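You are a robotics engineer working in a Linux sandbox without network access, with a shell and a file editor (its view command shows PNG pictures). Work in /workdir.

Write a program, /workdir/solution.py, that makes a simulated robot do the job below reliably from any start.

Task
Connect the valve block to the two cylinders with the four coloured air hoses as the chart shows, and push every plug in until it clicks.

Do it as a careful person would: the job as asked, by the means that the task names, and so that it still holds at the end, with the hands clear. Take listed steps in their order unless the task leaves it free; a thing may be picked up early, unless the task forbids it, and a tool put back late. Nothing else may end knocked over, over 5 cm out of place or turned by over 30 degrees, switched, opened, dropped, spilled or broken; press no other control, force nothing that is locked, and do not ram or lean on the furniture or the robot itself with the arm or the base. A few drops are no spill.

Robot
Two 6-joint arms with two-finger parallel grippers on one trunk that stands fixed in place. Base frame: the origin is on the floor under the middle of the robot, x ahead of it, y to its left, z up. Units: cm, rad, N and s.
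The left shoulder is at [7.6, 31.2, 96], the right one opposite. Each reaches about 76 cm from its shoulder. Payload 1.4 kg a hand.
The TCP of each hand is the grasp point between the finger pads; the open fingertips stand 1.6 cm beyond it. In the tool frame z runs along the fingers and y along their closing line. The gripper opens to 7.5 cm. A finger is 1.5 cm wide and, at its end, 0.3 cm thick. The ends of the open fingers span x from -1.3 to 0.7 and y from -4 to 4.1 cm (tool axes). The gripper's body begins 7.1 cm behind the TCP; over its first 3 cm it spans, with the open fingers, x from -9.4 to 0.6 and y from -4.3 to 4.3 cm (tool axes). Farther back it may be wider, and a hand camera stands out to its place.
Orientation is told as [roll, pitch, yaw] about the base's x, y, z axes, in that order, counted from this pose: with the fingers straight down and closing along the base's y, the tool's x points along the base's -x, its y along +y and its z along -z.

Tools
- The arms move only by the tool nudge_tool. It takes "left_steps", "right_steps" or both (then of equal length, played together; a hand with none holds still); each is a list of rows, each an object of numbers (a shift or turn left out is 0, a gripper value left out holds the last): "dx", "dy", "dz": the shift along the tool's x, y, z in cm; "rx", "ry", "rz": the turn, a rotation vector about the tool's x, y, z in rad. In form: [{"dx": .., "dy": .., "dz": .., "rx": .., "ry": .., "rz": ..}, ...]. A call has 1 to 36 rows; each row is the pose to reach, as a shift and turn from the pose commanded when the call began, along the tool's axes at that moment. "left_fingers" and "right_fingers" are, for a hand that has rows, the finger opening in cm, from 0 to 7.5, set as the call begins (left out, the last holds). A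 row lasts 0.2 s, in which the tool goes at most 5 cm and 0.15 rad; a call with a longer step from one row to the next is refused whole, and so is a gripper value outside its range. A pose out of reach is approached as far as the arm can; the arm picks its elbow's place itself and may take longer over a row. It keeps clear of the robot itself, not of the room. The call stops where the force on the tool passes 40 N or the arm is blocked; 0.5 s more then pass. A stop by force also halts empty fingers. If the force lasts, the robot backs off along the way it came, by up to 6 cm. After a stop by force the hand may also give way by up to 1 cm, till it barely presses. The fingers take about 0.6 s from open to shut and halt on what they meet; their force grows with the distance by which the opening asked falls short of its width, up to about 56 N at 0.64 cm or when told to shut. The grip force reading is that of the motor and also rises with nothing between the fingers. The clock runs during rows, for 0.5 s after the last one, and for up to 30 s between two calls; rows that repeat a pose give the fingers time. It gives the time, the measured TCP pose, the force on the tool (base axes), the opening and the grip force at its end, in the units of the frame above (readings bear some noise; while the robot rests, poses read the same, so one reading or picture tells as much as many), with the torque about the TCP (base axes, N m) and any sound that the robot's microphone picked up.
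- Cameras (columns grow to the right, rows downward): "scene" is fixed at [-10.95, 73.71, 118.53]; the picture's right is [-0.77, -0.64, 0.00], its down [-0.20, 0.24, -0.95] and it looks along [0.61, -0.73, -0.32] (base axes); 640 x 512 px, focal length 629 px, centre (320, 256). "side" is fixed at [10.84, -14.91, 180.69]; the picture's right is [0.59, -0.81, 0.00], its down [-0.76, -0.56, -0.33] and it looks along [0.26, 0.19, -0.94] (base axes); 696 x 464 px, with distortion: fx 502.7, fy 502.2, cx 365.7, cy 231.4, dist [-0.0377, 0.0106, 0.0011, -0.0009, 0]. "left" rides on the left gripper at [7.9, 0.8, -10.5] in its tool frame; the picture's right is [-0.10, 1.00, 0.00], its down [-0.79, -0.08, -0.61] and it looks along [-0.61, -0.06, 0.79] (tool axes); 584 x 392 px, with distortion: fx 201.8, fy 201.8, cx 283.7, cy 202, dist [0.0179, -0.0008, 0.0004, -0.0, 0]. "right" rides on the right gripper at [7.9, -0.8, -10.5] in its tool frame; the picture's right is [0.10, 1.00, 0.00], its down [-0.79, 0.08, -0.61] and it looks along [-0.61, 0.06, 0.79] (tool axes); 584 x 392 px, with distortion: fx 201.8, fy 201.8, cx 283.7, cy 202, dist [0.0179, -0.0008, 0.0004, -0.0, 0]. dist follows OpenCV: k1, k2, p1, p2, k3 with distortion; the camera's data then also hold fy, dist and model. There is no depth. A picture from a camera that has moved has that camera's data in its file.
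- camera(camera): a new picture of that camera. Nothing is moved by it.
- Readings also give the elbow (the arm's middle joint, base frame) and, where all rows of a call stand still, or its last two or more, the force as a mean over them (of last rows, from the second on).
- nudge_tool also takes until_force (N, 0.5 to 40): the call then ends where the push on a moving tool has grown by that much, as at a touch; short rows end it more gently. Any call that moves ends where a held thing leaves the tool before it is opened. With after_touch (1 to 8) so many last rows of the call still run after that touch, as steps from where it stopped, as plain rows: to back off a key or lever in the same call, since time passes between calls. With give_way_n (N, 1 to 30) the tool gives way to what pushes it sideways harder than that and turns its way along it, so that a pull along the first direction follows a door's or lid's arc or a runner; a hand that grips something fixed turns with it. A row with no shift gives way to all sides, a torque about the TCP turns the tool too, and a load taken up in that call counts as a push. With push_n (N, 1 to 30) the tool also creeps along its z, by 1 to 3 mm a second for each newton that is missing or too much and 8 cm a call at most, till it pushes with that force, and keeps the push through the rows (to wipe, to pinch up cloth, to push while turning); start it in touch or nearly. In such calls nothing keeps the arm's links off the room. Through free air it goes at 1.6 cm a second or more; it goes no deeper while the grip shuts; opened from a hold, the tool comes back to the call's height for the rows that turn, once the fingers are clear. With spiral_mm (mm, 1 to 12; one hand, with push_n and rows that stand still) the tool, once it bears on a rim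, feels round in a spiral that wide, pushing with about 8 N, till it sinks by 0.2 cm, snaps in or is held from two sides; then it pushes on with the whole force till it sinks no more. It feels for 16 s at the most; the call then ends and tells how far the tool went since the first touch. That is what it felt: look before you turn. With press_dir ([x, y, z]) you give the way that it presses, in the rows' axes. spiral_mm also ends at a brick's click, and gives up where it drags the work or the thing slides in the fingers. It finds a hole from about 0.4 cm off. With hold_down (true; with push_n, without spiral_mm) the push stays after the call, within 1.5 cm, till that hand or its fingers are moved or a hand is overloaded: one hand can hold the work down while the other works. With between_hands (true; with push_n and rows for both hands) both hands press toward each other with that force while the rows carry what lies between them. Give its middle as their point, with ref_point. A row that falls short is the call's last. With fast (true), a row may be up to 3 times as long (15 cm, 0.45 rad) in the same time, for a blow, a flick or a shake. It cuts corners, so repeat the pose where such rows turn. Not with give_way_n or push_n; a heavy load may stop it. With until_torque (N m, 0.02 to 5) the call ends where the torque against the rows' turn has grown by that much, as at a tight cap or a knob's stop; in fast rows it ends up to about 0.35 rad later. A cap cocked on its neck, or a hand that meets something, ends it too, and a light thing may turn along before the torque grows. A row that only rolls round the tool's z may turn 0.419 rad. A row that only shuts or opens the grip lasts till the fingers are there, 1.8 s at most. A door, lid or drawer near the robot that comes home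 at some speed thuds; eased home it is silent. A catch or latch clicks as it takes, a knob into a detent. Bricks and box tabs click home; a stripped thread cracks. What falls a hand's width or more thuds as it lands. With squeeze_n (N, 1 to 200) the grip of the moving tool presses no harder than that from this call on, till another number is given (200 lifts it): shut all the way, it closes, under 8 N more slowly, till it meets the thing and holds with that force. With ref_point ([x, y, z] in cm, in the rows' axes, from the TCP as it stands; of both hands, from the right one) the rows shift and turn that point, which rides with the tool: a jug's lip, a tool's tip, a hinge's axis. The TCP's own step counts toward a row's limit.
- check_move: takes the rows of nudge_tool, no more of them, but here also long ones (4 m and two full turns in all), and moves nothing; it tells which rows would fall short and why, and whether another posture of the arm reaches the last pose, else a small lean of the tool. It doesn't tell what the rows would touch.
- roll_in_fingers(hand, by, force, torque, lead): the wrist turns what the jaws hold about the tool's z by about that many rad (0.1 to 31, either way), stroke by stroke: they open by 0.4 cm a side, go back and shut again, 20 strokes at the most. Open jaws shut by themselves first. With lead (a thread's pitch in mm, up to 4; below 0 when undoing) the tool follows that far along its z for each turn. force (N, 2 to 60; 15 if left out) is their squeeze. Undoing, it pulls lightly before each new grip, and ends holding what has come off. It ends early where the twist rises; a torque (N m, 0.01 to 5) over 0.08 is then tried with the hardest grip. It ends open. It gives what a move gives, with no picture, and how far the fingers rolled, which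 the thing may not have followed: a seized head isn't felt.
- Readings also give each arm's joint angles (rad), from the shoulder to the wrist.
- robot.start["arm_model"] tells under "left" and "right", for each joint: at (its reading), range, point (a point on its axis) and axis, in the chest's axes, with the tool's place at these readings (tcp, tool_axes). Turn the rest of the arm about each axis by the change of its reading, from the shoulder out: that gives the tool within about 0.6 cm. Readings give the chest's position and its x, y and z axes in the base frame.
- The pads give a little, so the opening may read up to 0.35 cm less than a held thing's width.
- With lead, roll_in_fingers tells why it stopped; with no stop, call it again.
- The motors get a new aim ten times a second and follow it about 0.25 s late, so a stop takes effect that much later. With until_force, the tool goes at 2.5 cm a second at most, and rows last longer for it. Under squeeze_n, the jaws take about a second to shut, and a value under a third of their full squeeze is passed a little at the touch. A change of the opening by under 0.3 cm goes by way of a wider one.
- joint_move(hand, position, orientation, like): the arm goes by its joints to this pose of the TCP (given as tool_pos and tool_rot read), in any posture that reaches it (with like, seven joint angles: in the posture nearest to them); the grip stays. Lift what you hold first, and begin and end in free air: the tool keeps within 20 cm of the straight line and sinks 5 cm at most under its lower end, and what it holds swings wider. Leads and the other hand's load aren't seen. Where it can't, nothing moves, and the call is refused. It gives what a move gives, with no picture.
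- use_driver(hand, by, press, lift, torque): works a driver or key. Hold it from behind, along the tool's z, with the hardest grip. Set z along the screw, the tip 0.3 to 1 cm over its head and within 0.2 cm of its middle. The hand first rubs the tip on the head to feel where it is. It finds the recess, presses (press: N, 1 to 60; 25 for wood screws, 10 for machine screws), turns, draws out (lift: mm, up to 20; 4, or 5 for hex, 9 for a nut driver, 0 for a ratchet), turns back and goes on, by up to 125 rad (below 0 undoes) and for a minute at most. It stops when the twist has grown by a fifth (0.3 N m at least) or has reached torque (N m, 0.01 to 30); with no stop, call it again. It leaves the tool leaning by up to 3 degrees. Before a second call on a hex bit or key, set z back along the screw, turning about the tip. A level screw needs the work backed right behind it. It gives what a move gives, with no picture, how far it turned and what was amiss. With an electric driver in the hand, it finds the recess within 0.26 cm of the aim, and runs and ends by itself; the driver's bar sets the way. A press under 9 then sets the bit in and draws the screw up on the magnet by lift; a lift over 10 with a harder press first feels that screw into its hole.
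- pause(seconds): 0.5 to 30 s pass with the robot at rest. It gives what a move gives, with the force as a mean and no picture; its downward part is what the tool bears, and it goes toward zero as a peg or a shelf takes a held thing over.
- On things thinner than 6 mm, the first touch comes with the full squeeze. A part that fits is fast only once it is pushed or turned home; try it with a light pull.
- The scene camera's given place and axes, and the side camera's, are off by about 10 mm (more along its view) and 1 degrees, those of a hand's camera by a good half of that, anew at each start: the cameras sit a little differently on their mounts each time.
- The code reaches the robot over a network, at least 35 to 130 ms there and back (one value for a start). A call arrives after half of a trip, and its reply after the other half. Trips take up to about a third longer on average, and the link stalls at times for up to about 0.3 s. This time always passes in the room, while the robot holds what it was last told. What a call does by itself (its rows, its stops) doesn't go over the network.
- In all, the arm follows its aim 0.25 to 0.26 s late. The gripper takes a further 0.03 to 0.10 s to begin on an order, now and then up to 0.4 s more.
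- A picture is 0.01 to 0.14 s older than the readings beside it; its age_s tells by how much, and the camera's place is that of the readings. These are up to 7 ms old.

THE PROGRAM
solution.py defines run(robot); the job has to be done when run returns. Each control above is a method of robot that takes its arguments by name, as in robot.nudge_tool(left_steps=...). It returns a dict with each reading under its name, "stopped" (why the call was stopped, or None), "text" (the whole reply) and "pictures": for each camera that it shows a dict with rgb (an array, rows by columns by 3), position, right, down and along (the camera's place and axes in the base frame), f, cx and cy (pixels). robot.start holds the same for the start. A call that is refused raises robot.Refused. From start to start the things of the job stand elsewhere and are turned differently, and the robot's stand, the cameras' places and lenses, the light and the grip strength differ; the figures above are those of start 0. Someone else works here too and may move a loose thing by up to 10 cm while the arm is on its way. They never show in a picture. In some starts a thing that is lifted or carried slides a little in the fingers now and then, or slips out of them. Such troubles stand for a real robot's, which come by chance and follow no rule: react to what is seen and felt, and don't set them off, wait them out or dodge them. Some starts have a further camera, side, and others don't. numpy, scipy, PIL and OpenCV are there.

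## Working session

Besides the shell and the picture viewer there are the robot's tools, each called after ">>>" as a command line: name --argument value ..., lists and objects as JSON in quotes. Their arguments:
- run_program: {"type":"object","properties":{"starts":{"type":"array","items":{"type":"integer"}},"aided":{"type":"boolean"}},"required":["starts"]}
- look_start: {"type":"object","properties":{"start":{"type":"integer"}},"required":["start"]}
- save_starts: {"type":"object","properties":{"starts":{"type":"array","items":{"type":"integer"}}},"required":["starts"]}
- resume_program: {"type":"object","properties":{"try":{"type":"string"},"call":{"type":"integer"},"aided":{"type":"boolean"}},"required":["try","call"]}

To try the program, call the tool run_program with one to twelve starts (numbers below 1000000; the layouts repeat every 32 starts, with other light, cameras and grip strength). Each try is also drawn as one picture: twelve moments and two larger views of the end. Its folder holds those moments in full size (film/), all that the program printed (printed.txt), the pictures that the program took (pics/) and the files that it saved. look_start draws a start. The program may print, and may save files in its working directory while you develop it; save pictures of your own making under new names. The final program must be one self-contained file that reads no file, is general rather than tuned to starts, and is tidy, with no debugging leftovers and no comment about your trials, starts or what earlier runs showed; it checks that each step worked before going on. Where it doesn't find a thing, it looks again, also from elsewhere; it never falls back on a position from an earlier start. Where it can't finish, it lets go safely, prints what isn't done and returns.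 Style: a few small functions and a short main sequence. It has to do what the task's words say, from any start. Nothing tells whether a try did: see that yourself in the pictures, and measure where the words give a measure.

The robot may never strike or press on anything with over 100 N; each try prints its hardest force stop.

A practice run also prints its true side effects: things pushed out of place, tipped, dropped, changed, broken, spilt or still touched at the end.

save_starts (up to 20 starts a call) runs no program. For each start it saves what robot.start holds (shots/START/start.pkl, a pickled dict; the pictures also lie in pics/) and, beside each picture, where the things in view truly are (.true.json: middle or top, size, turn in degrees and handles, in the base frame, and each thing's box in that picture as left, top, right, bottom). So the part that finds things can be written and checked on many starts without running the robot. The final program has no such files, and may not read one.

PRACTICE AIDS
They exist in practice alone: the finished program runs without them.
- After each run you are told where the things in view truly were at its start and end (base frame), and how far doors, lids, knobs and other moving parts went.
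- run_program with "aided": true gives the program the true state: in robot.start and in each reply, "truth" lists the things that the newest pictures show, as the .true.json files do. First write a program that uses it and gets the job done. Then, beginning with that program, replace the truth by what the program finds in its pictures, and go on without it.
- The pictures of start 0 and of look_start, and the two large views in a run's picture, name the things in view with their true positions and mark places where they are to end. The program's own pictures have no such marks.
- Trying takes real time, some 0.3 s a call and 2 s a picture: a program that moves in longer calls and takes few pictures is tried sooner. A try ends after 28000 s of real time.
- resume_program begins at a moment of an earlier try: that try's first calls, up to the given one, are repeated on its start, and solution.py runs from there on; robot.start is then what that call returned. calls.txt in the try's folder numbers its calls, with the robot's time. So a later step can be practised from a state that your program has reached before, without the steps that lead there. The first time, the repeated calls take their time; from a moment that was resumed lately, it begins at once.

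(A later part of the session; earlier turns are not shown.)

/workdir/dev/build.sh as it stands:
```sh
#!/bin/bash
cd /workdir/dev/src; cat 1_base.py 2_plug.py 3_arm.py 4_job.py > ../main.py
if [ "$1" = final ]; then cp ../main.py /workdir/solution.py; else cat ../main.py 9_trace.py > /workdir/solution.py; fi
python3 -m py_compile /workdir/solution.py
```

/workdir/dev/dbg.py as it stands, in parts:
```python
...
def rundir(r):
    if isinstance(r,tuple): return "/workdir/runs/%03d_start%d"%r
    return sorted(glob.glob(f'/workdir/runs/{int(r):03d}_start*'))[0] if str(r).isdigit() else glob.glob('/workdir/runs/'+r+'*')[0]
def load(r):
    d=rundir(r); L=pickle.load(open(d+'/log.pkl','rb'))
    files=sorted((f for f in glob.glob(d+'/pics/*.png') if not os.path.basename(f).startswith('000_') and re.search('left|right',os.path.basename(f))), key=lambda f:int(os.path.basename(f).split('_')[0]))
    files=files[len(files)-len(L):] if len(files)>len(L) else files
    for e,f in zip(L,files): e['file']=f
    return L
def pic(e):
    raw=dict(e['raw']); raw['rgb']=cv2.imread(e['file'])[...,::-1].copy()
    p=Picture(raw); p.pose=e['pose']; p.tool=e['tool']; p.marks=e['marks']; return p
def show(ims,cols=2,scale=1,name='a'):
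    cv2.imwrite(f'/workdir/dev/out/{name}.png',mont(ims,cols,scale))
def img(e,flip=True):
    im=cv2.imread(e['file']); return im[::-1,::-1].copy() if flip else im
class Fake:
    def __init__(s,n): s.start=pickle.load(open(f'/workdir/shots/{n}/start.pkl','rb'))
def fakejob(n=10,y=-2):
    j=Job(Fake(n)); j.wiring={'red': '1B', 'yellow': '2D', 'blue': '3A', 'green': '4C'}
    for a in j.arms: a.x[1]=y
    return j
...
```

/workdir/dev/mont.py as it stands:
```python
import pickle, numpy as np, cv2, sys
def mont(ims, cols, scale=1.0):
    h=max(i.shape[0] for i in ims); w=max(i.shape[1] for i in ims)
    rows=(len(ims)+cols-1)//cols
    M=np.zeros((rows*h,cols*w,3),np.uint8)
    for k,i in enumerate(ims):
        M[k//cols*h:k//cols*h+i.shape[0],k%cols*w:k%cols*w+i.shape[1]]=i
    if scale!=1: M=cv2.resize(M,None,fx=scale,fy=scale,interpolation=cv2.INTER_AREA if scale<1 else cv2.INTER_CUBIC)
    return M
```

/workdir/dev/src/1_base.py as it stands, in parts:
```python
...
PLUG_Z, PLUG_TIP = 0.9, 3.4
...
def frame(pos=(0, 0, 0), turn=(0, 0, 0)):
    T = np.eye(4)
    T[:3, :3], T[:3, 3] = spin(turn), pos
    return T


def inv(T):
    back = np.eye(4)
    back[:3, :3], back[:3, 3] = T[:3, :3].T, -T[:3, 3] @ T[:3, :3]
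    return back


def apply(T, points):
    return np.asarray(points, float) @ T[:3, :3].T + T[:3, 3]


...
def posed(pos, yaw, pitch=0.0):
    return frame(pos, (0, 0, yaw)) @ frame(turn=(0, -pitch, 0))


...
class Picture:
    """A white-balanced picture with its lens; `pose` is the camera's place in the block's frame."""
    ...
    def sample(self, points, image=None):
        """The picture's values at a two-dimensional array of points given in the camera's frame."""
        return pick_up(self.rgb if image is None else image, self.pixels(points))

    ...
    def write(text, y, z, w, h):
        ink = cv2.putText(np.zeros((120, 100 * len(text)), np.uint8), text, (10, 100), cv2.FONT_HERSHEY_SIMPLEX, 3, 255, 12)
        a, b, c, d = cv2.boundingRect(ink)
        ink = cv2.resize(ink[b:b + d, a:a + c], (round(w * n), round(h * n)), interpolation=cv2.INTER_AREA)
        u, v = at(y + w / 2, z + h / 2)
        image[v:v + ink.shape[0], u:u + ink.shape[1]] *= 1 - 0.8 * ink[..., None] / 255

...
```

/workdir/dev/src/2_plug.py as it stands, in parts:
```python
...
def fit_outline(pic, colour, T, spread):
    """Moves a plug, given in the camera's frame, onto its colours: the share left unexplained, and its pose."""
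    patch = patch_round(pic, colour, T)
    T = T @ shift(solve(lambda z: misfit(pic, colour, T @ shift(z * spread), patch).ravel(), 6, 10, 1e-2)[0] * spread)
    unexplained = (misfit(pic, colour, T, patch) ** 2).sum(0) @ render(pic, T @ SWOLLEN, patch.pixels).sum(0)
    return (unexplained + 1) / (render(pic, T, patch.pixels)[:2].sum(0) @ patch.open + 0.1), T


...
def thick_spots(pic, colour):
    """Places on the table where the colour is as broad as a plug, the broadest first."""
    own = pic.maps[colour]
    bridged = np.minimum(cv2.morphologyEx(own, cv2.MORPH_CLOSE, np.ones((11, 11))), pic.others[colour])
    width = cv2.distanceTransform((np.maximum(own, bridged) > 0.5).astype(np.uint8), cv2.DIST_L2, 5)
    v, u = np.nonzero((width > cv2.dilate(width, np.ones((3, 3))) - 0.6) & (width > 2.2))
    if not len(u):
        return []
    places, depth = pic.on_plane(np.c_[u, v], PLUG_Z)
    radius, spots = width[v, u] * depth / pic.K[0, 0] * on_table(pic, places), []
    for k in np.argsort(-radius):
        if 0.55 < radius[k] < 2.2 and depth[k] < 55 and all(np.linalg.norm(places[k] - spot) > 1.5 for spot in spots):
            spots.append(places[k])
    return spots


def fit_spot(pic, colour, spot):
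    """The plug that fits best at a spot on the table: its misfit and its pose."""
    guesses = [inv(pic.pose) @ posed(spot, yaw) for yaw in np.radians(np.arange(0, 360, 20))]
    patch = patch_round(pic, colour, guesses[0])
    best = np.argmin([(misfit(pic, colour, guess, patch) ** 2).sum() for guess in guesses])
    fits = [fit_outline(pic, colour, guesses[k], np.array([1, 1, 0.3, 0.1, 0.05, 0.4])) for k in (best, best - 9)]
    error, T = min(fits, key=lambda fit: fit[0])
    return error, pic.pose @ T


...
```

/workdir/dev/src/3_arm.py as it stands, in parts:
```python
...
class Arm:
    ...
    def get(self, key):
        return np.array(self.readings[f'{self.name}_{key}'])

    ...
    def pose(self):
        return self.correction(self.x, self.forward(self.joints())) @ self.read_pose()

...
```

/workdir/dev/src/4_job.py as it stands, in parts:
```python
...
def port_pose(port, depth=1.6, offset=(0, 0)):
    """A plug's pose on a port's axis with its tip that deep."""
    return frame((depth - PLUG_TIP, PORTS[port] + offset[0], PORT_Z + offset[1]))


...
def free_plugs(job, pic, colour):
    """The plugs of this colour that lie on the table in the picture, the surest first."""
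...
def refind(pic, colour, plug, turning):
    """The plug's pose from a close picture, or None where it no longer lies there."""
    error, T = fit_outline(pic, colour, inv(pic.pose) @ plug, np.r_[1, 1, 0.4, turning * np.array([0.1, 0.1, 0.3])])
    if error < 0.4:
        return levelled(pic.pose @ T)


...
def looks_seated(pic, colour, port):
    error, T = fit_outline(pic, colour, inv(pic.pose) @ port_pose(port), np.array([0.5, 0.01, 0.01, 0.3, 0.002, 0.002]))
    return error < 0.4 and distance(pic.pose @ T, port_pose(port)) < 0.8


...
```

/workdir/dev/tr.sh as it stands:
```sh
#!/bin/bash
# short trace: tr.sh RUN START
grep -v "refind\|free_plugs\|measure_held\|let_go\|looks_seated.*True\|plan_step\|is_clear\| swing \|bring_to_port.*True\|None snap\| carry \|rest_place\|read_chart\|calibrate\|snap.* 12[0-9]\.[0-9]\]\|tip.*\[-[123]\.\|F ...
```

View /workdir/dev/out/a.png

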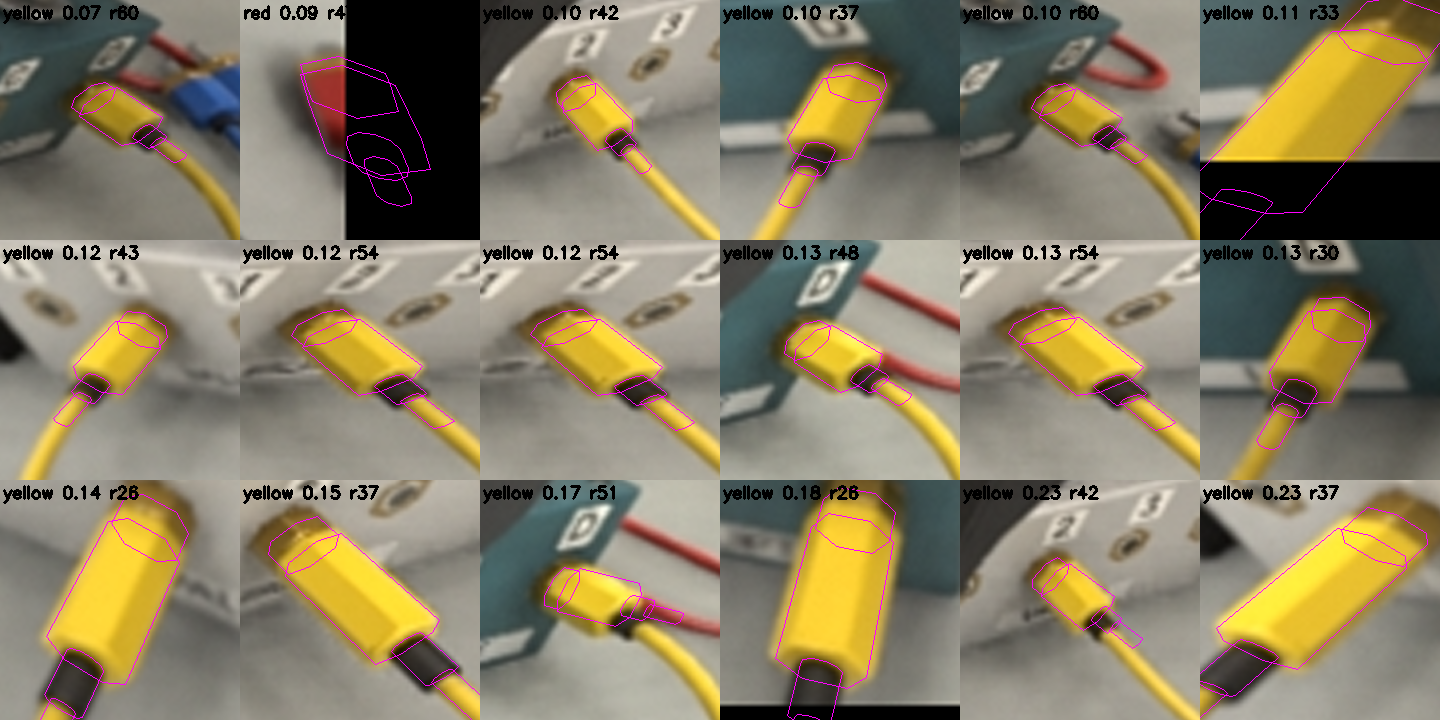

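```bash
cd /workdir/dev; python3 - <<'E'
p='src/2_plug.py'; s=open(p).read()
a="""    v, u = np.nonzero((width > cv2.dilate(width, np.ones((3, 3))) - 0.6) & (width > 2.2))
"""
b="""    ridge = (width > cv2.dilate(width, np.ones((3, 3))) - 0.6) & (width > 2.2)
    v, u = np.add(np.nonzero(ridge[15:-15, 15:-15]), 15)
"""
assert a in s; open(p,'w').write(s.replace(a,b))
E
./build.sh; cat > q.py <<'E'
from dbg import *
errs=[];seat=[];empty=[]
for run in [(21,3),(21,23),(21,16),(21,22)]:
    L=load(run)
    for line in open(rundir(run)+'/trace.txt'):
        m=re.search(r'refind pic(\d+)/\d+ (\w+) <(\S+) (\S+) (\S+) y(\S+) p(\S+)> (\d) -> (\S+)',line)
        if m:
            p=pic(L[int(m[1])]); T=posed([float(m[i]) for i in (3,4,5)],np.radians(float(m[6])),np.radians(float(m[7])))
            sp=np.r_[1, 1, 0.4, int(m[8]) * np.array([0.1, 0.1, 0.3])]
            e,_=fit_outline(p,m[2],inv(p.pose)@T,sp); e2,_=fit_outline(p,m[2],inv(p.pose)@T@frame((4.5,0,0)),sp); e3,_=fit_outline(p,m[2],inv(p.pose)@T@frame((-6,0,0)),sp)
            errs.append((e,e2,e3))
            if e>.25 or m[9]=='None': print(run,m[1],m[2],'%.2f'%e,m[9])
        m=re.search(r'looks_seated pic(\d+)/\d+ (\w+) (\w) -> (\S+)',line)
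        if m:
            p=pic(L[int(m[1])]); e,T=fit_outline(p,m[2],inv(p.pose)@port_pose(m[3]),np.array([0.5, 0.01, 0.01, 0.3, 0.002, 0.002])); seat.append((e,(p.pose@T)[0,3],m[4]=='True'))
errs=np.array(errs); print(np.percentile(errs,[0,5,25,50,95,100],axis=0).T)
seat=np.array(seat); print(np.percentile(seat[seat[:,2]>0],[0,5,50,95,100],axis=0).T, seat[seat[:,2]==0][:,:2].T)
E
python3 q.py
```

```text
(21, 23) 146 green 0.48 None
(21, 23) 156 green 1.05 None
(21, 23) 165 green 0.84 None
(21, 16) 37 blue 0.26 <9.0
(21, 16) 74 green 0.35 None
(21, 16) 83 green 0.30 <-3.9
(21, 22) 38 blue 0.30 <10.2
[[0.04 0.04 0.06 0.11 0.26 1.05]
 [0.78 0.85 1.15 1.2  1.3  1.4 ]
 [0.61 0.68 0.88 0.94 1.12 1.36]]
[[ 0.04  0.04  0.06  0.09  0.11]
 [-2.01 -1.81 -1.77 -1.74 -1.73]
 [ 1.    1.    1.    1.    1.  ]] []
```

```bash
cd /workdir/dev; sed -i 's/    if error < 0.4:\n        return levelled/XX/' src/4_job.py; python3 - <<'E'
p='/workdir/dev/src/4_job.py'; s=open(p).read()
s=s.replace("if error < 0.4:\n        return levelled","if error < 0.5:\n        return levelled").replace("port_pose(port)) < 0.8","port_pose(port)) < 0.5")
open(p,'w').write(s)
E
./build.sh; cat > q.py <<'E'
from dbg import *
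L=load((21,23))
show([img(L[k]) for k in (145,146,155,156)],2,1.1)
E
python3 q.py
```

```text
(no output)
```

View /workdir/dev/out/a.png

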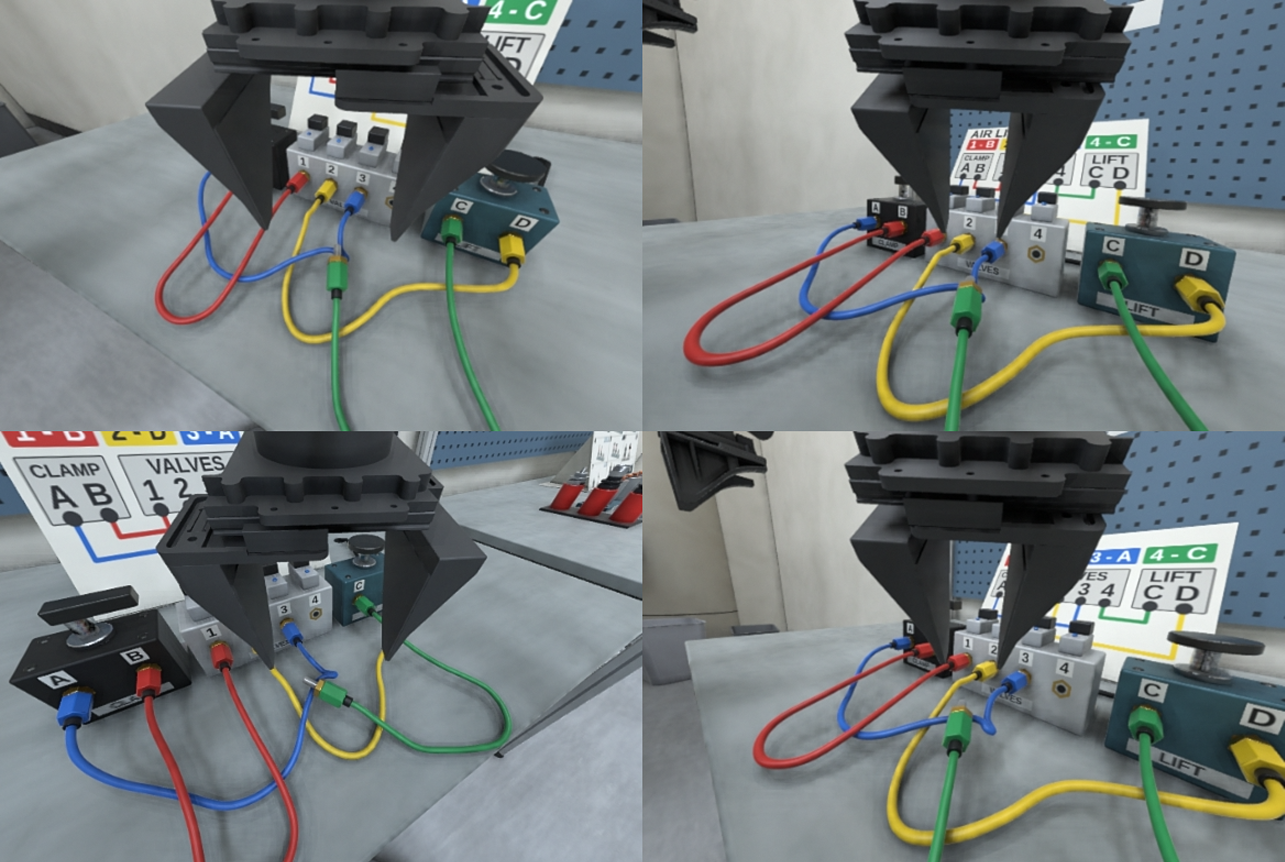

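```bash
cd /workdir/dev; python3 - <<'E'
p='/workdir/dev/src/2_plug.py'; s=open(p).read()
a="""    error, T = min(fits, key=lambda fit: fit[0])
"""
s=s.replace(a,a+"""    if (pic.pose @ T)[2, 3] > PLUG_Z + 0.4:
        error, T = fit_outline(pic, colour, T, np.array([2, 2, 2, 0.1, 0.2, 0.4]))
""").replace('"""The plug that fits best at a spot on the table: its misfit and its pose."""','"""The plug that fits best at a spot on the table, or on the hoses there: its misfit and its pose."""')
open(p,'w').write(s)
E
./build.sh
cat > q.py <<'E'
from dbg import *
L=load((21,23)); j=fakejob(); j.seated=list('123ABCD')
for k in (145,155): print([p[:3,3] for p in free_plugs(j,pic(L[k]),'green')],[np.array(t['centre'])-(L[k]['x'][0],L[k]['x'][1],74) for t in L[k]['truth'] if t['name']=='green plug'])
out=[]
for n in range(32):
    P={}
    for g in glob.glob(f'/workdir/shots/{n}/**/*.true.json',recursive=True):
        d=json.load(open(g))
        for t in (d if isinstance(d,list) else d.get('things',[])):
            if 'plug' in t['name']: P[tuple(t['centre'])]=t['name']
    y=np.array(list(P))[:,1]; out.append(f'{n}:{y.mean():.0f}/{len(y)}')
print(' '.join(out))
E
python3 q.py
```

```text
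[array([-11.23,  -3.86,   2.66])] [array([-10.92,  -4.43,   3.6 ]), array([ -0.82, -13.83,   4.5 ])]
[array([-11.68,  -2.29,   4.03])] [array([-10.54,  -1.33,   3.7 ]), array([ -0.64, -12.53,   4.5 ])]
0:-1/8 1:-1/8 2:-5/8 3:-6/8 4:3/8 5:3/8 6:11/8 7:-4/8 8:-5/8 9:-2/8 10:-3/8 11:7/8 12:-6/8 13:-2/8 14:-3/8 15:-4/8 16:-1/8 17:-7/8 18:1/8 19:1/8 20:1/8 21:-7/8 22:4/8 23:-4/8 24:-5/8 25:-2/8 26:-11/8 27:4/8 28:1/8 29:-2/8 30:-1/8 31:-2/8
```

>>> run_program --starts '[26,6,16,3]' --aided true

```text
start 26: the program ran to its end; ended at 674 s after 465 calls; force stops 0; side effects: none; picture: runs/022_start26/film.png
truly, at the start (base frame, cm): red air hose middle [46.6, -54.5, 74.4]; red plug middle [56.6, -47.5, 74.9], turned 21.0 degrees; red plug middle [58.8, -53.3, 74.9], turned 21.0 degrees; yellow air hose middle [57.4, 19.2, 74.4]; yellow plug middle [69.6, 19.3, 74.9], turned -14.0 degrees; yellow plug middle [68.1, 13.3, 74.9], turned -12.0 degrees; blue air hose middle [44.1, -41.4, 74.4]; blue plug middle [54.9, -35.7, 74.9], turned 12.0 degrees; blue plug middle [56.3, -41.7, 74.9], turned 16.0 degrees; green air hose middle [45.5, 33.3, 74.4]; green plug middle [57.7, 32.0, 74.9], turned -21.0 degrees; green plug middle [55.6, 26.2, 74.9], turned -19.0 degrees
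truly, at the end (base frame, cm): red air hose middle [35.2, -2.2, 76.7]; red plug middle [46.9, 1.2, 78.5], turned 95.0 degrees; red plug middle [46.9, -5.7, 78.5], turned 34.0 degrees; yellow air hose middle [36.3, -20.4, 76.3]; yellow plug middle [46.9, -9.9, 78.4], turned -86.0 degrees; yellow plug middle [46.9, -30.8, 78.5], turned 68.0 degrees; blue air hose middle [36.2, -3.5, 76.7]; blue plug middle [46.9, 6.8, 78.5], turned -34.0 degrees; blue plug middle [46.9, -14.0, 78.5], turned 55.0 degrees; green air hose middle [35.2, -21.7, 76.6]; green plug middle [46.9, -18.3, 78.5], turned 119.0 degrees; green plug middle [46.9, -25.2, 78.5], turned -43.0 degrees
All eight plugs clicked home.
real 1073 cpu 61

start 6: the program ran to its end; ended at 719 s after 480 calls; force stops 3, the hardest at 43 N; side effects: none; picture: runs/022_start6/film.png
truly, at the start (base frame, cm): red air hose middle [55.2, -18.1, 75.1]; red plug middle [66.8, -15.6, 74.9], turned -176.0 degrees; red plug middle [66.9, -21.8, 74.9], turned 21.0 degrees; yellow air hose middle [44.0, 37.1, 74.4]; yellow plug middle [56.3, 38.1, 74.9], turned -10.0 degrees; yellow plug middle [55.2, 32.0, 74.9], turned -7.0 degrees; blue air hose middle [40.0, -19.0, 74.4]; blue plug middle [52.1, -17.2, 74.9], turned -4.0 degrees; blue plug middle [51.4, -23.4, 74.9], turned -3.0 degrees; green air hose middle [43.7, 47.9, 74.4]; green plug middle [55.7, 50.3, 74.9], turned -4.0 degrees; green plug middle [55.4, 44.1, 74.9], turned -2.0 degrees
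truly, at the end (base frame, cm): red air hose middle [51.2, -13.0, 79.0]; red plug middle [62.6, -14.4, 75.5], turned 90.0 degrees; red plug middle [59.4, -19.7, 74.9], turned 64.0 degrees; yellow air hose middle [36.5, -0.1, 76.1]; yellow plug middle [46.9, 10.1, 78.5], turned 112.0 degrees; yellow plug middle [46.6, -10.8, 78.5], turned -87.0 degrees; blue air hose middle [36.2, 16.5, 76.7]; blue plug middle [46.9, 26.8, 78.5], turned -84.0 degrees; blue plug middle [46.9, 5.9, 78.5], turned 69.0 degrees; green air hose middle [35.2, -1.8, 76.5]; green plug middle [46.9, 1.7, 78.5], turned 45.0 degrees; green plug middle [46.9, -5.2, 78.5], turned -137.0 degrees
Not connected: port B, 1
real 1272 cpu 57

start 16: the program ran to its end; ended at 493 s after 315 calls; force stops 0; side effects: none; picture: runs/022_start16/film.png
truly, at the start (base frame, cm): red air hose middle [48.3, -34.4, 74.8]; red plug middle [59.0, -38.0, 75.2], turned 171.0 degrees; red plug middle [56.3, -42.9, 74.9], turned -133.0 degrees; yellow air hose middle [41.3, 22.2, 74.4]; yellow plug middle [51.9, 28.3, 74.9], turned 15.0 degrees; yellow plug middle [53.5, 22.3, 74.9], turned 18.0 degrees; blue air hose middle [45.7, -35.3, 74.9]; blue plug middle [54.6, -26.8, 74.9], turned -159.0 degrees; blue plug middle [57.3, -31.7, 74.9], turned -149.0 degrees; green air hose middle [32.2, 41.4, 74.4]; green plug middle [44.5, 42.3, 74.9], turned -10.0 degrees; green plug middle [43.3, 36.2, 74.9], turned -10.0 degrees
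truly, at the end (base frame, cm): red air hose middle [35.2, 7.7, 76.7]; red plug middle [46.9, 11.2, 78.5], turned 103.0 degrees; red plug middle [46.9, 4.3, 78.5], turned -60.0 degrees; yellow air hose middle [36.3, -10.4, 76.4]; yellow plug middle [46.9, 0.1, 78.5], turned -72.0 degrees; yellow plug middle [46.9, -20.8, 78.5], turned -7.0 degrees; blue air hose middle [36.3, 6.3, 76.7]; blue plug middle [46.9, 16.8, 78.5], turned -87.0 degrees; blue plug middle [46.9, -4.1, 78.5], turned 80.0 degrees; green air hose middle [35.2, -11.7, 76.5]; green plug middle [46.9, -8.3, 78.5], turned 21.0 degrees; green plug middle [46.9, -15.2, 78.5], turned 52.0 degrees
All eight plugs clicked home.
real 795 cpu 40

start 3: the program ran to its end; ended at 524 s after 331 calls; force stops 0; side effects: none; picture: runs/022_start3/film.png
truly, at the start (base frame, cm): red air hose middle [57.9, -39.0, 74.9]; red plug middle [70.6, -37.5, 74.9], turned 15.0 degrees; red plug middle [68.2, -43.3, 74.9], turned -106.0 degrees; yellow air hose middle [46.3, 24.1, 74.4]; yellow plug middle [58.6, 22.0, 74.9], turned -17.0 degrees; yellow plug middle [55.7, 16.5, 74.9], turned -10.0 degrees; blue air hose middle [45.7, -37.7, 74.4]; blue plug middle [55.2, -29.9, 74.9], turned 23.0 degrees; blue plug middle [57.8, -35.6, 74.9], turned 1.0 degrees; green air hose middle [51.2, 33.3, 74.4]; green plug middle [63.3, 34.4, 74.9], turned -23.0 degrees; green plug middle [62.6, 28.2, 74.9], turned -16.0 degrees
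truly, at the end (base frame, cm): red air hose middle [35.7, -0.1, 77.7]; red plug middle [46.9, 6.2, 78.5], turned -17.0 degrees; red plug middle [46.9, -0.7, 78.5], turned -73.0 degrees; yellow air hose middle [36.3, -15.3, 76.4]; yellow plug middle [46.9, -4.9, 78.5], turned 83.0 degrees; yellow plug middle [46.9, -25.8, 78.5], turned 52.0 degrees; blue air hose middle [36.2, 1.3, 76.9]; blue plug middle [46.9, 11.8, 78.5], turned 16.0 degrees; blue plug middle [46.9, -9.1, 78.5], turned -66.0 degrees; green air hose middle [35.2, -16.7, 76.5]; green plug middle [46.9, -13.3, 78.5], turned 50.0 degrees; green plug middle [46.9, -20.2, 78.5], turned 150.0 degrees
All eight plugs clicked home.
real 895 cpu 44
```

```bash
cd /workdir
cp dev/main.py dev/keep/v2.py; dev/tr.sh 22 6 | grep -v "push from\|tip \|snap\|study" | head -60 | cut -c1-140
```

```text
 39    54  locate  yellow -> [pic17/7 [<6.7 24.1 0.74 y-10 p0> <7.8 30.2 0.66 y-11 p0>]] 
 48    62  take  yellow Plan(L <7.8 30.2 0.66 y-11 p0> lean 0.65 at -0.5,0.0 2) -> True 
 65    96  plug_in  yellow L 2 -> True 
 69   101  locate  yellow -> [pic26/16 [<-6.9 -9.8 0.69 y-34 p-0>]] 
 79   116  take  yellow Plan(R <-6.9 -9.8 0.69 y-34 p-0> lean 0.65 at -0.5,0.0 D) -> True 
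 80   118    !! ['carry'] stopped in row 8 (R hand): the held thing L the tool; the commanded pose is now the measured one None
 80   118 SLIPPED in carry
 80   118 SLIPPED in bring_to_port
 84   124  locate  yellow -> [pic31/19 [<-6.1 -9.6 0.72 y-33 p2>]] 
 93   133  take  yellow Plan(R <-6.1 -9.6 0.72 y-33 p2> lean 0.65 at -0.5,0.0 D) -> True 
104   152  plug_in  yellow R D -> True 
108   157  locate  blue -> [pic39/10 [<3.5 -25.1 0.72 y-7 p1> <3.0 -31.4 0.50 y-7 p0>]] 
116   165  take  blue Plan(R <3.5 -25.1 0.72 y-7 p1> lean 0.00 at -0.1,0.0 None) -> True 
124   182  lay_down  blue R <-0.1 0.0 0.70 y180 p0> -> None 
128   187  locate  blue -> [pic44/17 [<-5.4 -40.8 0.61 y-17 p0> <-4.2 -31.0 0.63 y-5 p0>]] 
137   197  take  blue Plan(R <-5.4 -40.8 0.61 y-17 p0> lean 0.65 at -0.5,0.0 3) -> True 
138   199    !! ['swing'] stopped in row 8 (R hand): the held thing L the tool; the commanded pose is now the measured one None
138   199 SLIPPED in swing
138   199 SLIPPED in bring_to_port
142   205  locate  blue -> [pic49/8 [<-4.1 -31.1 0.68 y-4 p0> <-5.0 -40.4 0.64 y-13 p0>]] 
151   214  take  blue Plan(R <-5.0 -40.4 0.64 y-13 p0> lean 0.65 at -0.5,0.0 3) -> True 
179   261  plug_in  blue R 3 -> True 
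184   272  locate  blue -> [pic62/13 [<-5.0 7.3 0.75 y19 p1>]] 
193   280  take  blue Plan(L <-5.0 7.3 0.75 y19 p1> lean 0.65 at -0.5,0.0 A) -> True 
194   283    !! ['carry'] stopped in row 10 (L hand): the held thing left the tool; the commanded pose is now the measured one None
194   283 SLIPPED in carry
194   283 SLIPPED in bring_to_port
202   292  locate  blue -> [pic69/17 [<-3.3 3.7 0.84 y1 p1>]] 
205   299  take  blue Plan(L <-3.3 3.7 0.90 y1 p1> lean 0.59 at -5.1,-0.1 None) -> True 
206   301    !! ['carry'] stopped in row 5 (L hand): the held thing left the tool; the commanded pose is now the measured one None
206   301 SLIPPED in carry
206   301 SLIPPED in lay_down
210   306  locate  blue -> [pic70/12 [<-3.2 2.6 0.75 y-0 p0>]] 
219   314  take  blue Plan(L <-3.2 2.6 0.75 y-0 p0> lean 0.65 at -0.5,-0.3 A) -> True 
220   316    !! ['carry'] stopped in row 8 (L hand): the force on the tool passed its limit at 43 N (the readings are from after the stop); 
221   319    !! ['plug_in'] stopped in row 11 (L hand): the force on the tool passed its limit at 40 N (the readings are from after the stop
223   322    !! ['plug_in'] stopped in row 8 (L hand): the force on the tool passed its limit at 40 N (the readings are from after the stop)
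224   328    !! ['plug_in'] None pop
239   353    !! ['plug_in'] stopped in row 24 (L hand): the arm was blocked (hand on something outside); the commanded pose is now the measu
250   369    !! ['plug_in'] stopped in row 26 (L hand): the arm was blocked (hand on something outside); the commanded pose is now the measu
272   400    !! ['plug_in'] stopped in row 24 (L hand): the arm was blocked (hand on something outside); the commanded pose is now the measu
283   416    !! ['plug_in'] stopped in row 24 (L hand): the arm was blocked (hand on something outside); the commanded pose is now the measu
294   432    !! ['plug_in'] stopped in row 24 (L hand): the arm was blocked (hand on something outside); the commanded pose is now the measu
305   447    !! ['plug_in'] stopped in row 24 (L hand): the arm was blocked (hand on something outside); the commanded pose is now the measu
308   450  plug_in  blue L A -> False 
312   456  lay_down  blue L <-0.5 -0.3 0.70 y180 p-37> -> None 
316   461  locate  blue -> [pic108/13 [<-6.2 11.1 0.70 y31 p1>]] 
325   470  take  blue Plan(L <-6.2 11.1 0.70 y31 p1> lean 0.65 at -0.5,0.0 A) -> True 
347   504  plug_in  blue L A -> True 
352   513  locate  red -> [pic120/0 [<11.0 -27.4 0.31 y-27 p1> <15.2 -21.7 0.32 y-24 p-18>]] 
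355   521  locate  green -> [pic121/1 [<7.0 35.6 0.78 y-3 p0> <7.4 41.8 0.67 y-4 p-0>]] 
364   529  take  green Plan(L <7.4 41.8 0.67 y-4 p-0> lean 0.65 at -0.5,0.0 4) -> True 
365   532    !! ['swing'] stopped in row 10 (L hand): the held thing left the tool; the commanded pose is now the measured one thud
365   532 SLIPPED in swing
365   532 SLIPPED in bring_to_port
369   537  locate  green -> [pic126/0 [<9.1 42.2 0.66 y-11 p0> <8.0 35.4 0.75 y-11 p1>]] 
378   546  take  green Plan(L <9.1 42.2 0.66 y-11 p0> lean 0.65 at -0.5,0.0 4) -> True 
379   548    !! ['swing'] stopped in row 9 (L hand): the held thing left the tool; the commanded pose is now the measured one thud
379   548 SLIPPED in swing
379   548 SLIPPED in bring_to_port
```

View /workdir/runs/022_start6/film.png

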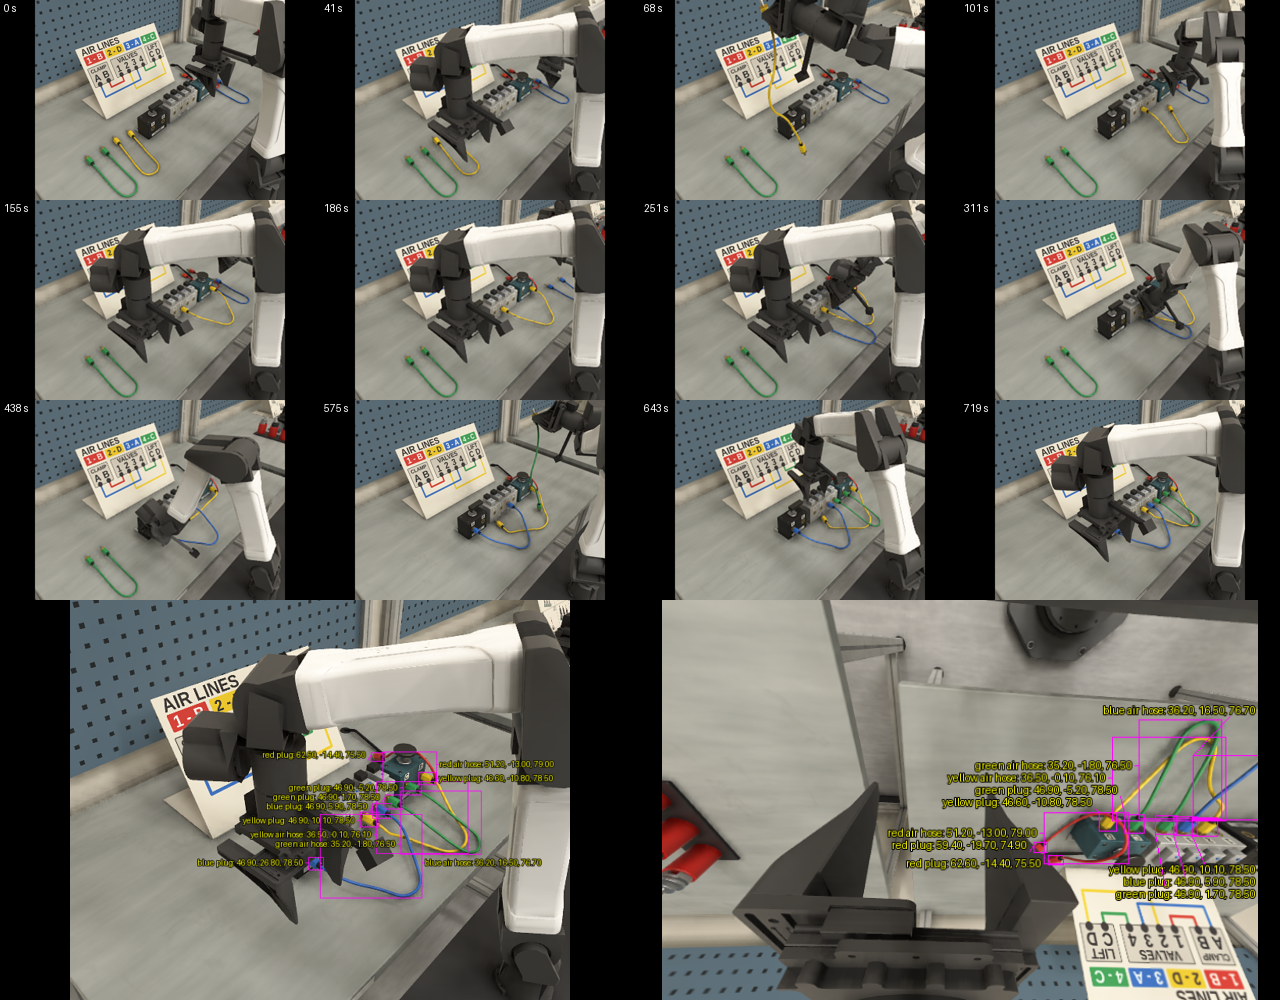

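```bash
cd /workdir/dev; ./tr.sh 22 6 | grep -v "push from\|tip \|snap\|study\|SLIPPED" | tail -n +47 | head -30 | cut -c1-130; cat > q.py <<'E'
from dbg import *
L=load((22,6))
show([img(L[k]) for k in (39,43,120,70,73,75,76,80,83)],3,0.9)
E
python3 q.py
```

```text
378   546  take  green Plan(L <9.1 42.2 0.66 y-11 p0> lean 0.65 at -0.5,0.0 4) -> True 
379   548    !! ['swing'] stopped in row 9 (L hand): the held thing left the tool; the commanded pose is now the measured one thud
383   554  locate  green -> [pic131/0 [<10.2 41.6 0.77 y-18 p-0> <8.3 34.8 0.56 y-21 p-1>]] 
392   562  take  green Plan(L <10.2 41.6 0.77 y-18 p-0> lean 0.65 at -0.5,0.0 4) -> True 
409   596  plug_in  green L 4 -> True 
413   601  locate  green -> [pic140/10 [<-3.5 -12.6 0.68 y-7 p-1>]] 
423   615  take  green Plan(R <-3.5 -12.6 0.68 y-7 p-1> lean 0.75 at -0.5,0.0 C) -> True 
434   633  plug_in  green R C -> True 
439   642  looks_seated pic148/15 yellow 2 -> False 
441   644  looks_seated pic149/17 yellow 2 -> False 
441   644 inspect  -> None 
443   647  locate  yellow -> [pic150/10 [<-3.0 3.4 0.90 y-30 p0>]] 
452   655  take  yellow Plan(L <-3.0 3.4 0.90 y-30 p0> lean 0.75 at -0.8,-0.3 2) -> True 
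465   679  plug_in  yellow L 2 -> True 
470   689  locate  red -> [pic159/4 [<11.0 -27.4 0.57 y-26 p-1> <15.8 -21.8 0.17 y-39 p-11>]] 
473   699 inspect  -> None 
476   706  locate  red -> [pic161/4 [<11.0 -27.5 0.53 y-26 p-1> <15.7 -21.9 0.32 y-29 p-16>]] 
479   715 inspect  -> None 
```

View /workdir/dev/out/a.png

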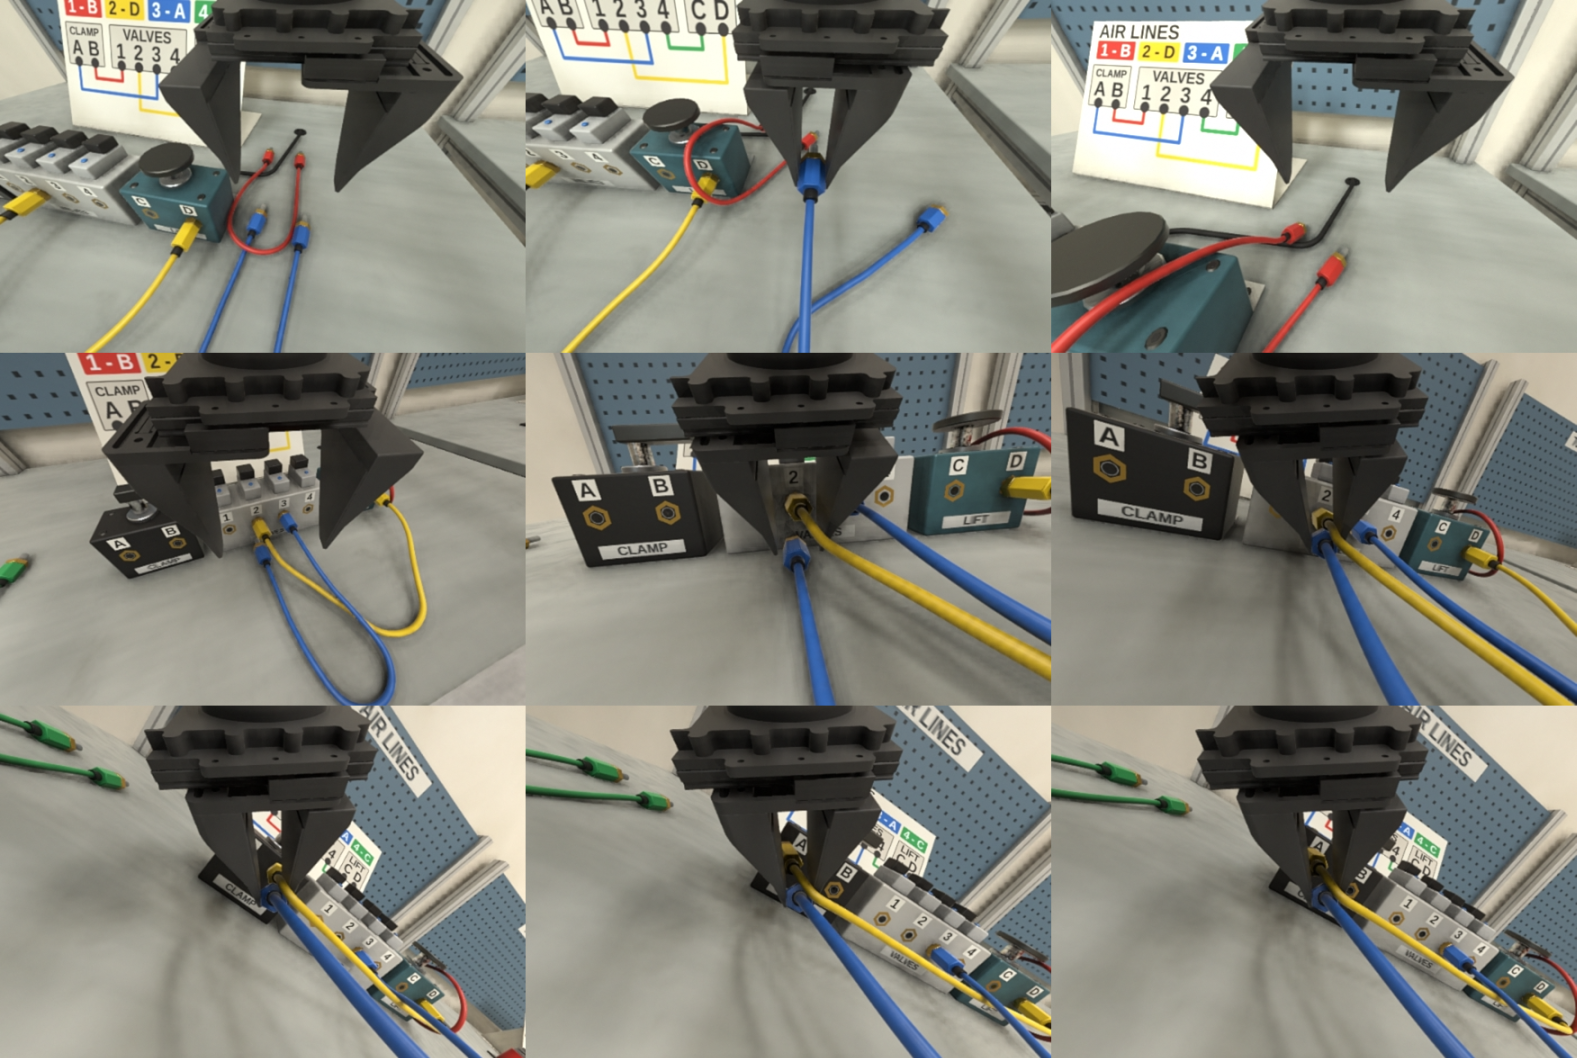

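```bash
cd /workdir/dev
cat > q.py <<'E'
from dbg import *
ims=[]
for n,side in ((0,0),(3,-1),(6,-1),(7,0),(16,-1),(21,0),(22,0),(12,-1)):
    s=pickle.load(open(f'/workdir/shots/{n}/start.pkl','rb'))
    P={}
    for g in glob.glob(f'/workdir/shots/{n}/**/*.true.json',recursive=True):
        d=json.load(open(g))
        for t in (d if isinstance(d,list) else d.get('things',[])):
            if 'hose' in t['name']: P[t['name']]=t
    top=max(P.values(),key=lambda t:t['centre'][2]); c=np.array(top['centre'])
    name='left' if c[1]>0 else 'right'
    best=None
    for cam in (name,'side','scene'):
        if cam not in s['pictures']: continue
        p=Picture(s['pictures'][cam])
        X,Y=np.meshgrid(c[0]+20-np.arange(440)/10,c[1]+16-np.arange(320)/10,indexing='ij')
        im=p.sample(apply(inv(p.read),np.stack([X,Y,0*X+74.5],-1)),s['pictures'][cam]['rgb'])[...,::-1].copy()
        sat=(np.ptp(im.astype(int),axis=2)>70).mean()
        if best is None or sat>best[0] and cam!='scene': best=sat,im
    im=best[1]; cv2.putText(im,f"{n} "+' '.join(f"{k[0]}{t['centre'][2]-74:.1f}" for k,t in P.items()),(3,18),0,.55,(255,0,255),2); ims.append(im)
show(ims,4)
E
python3 q.py
```

```text
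(no output)
```

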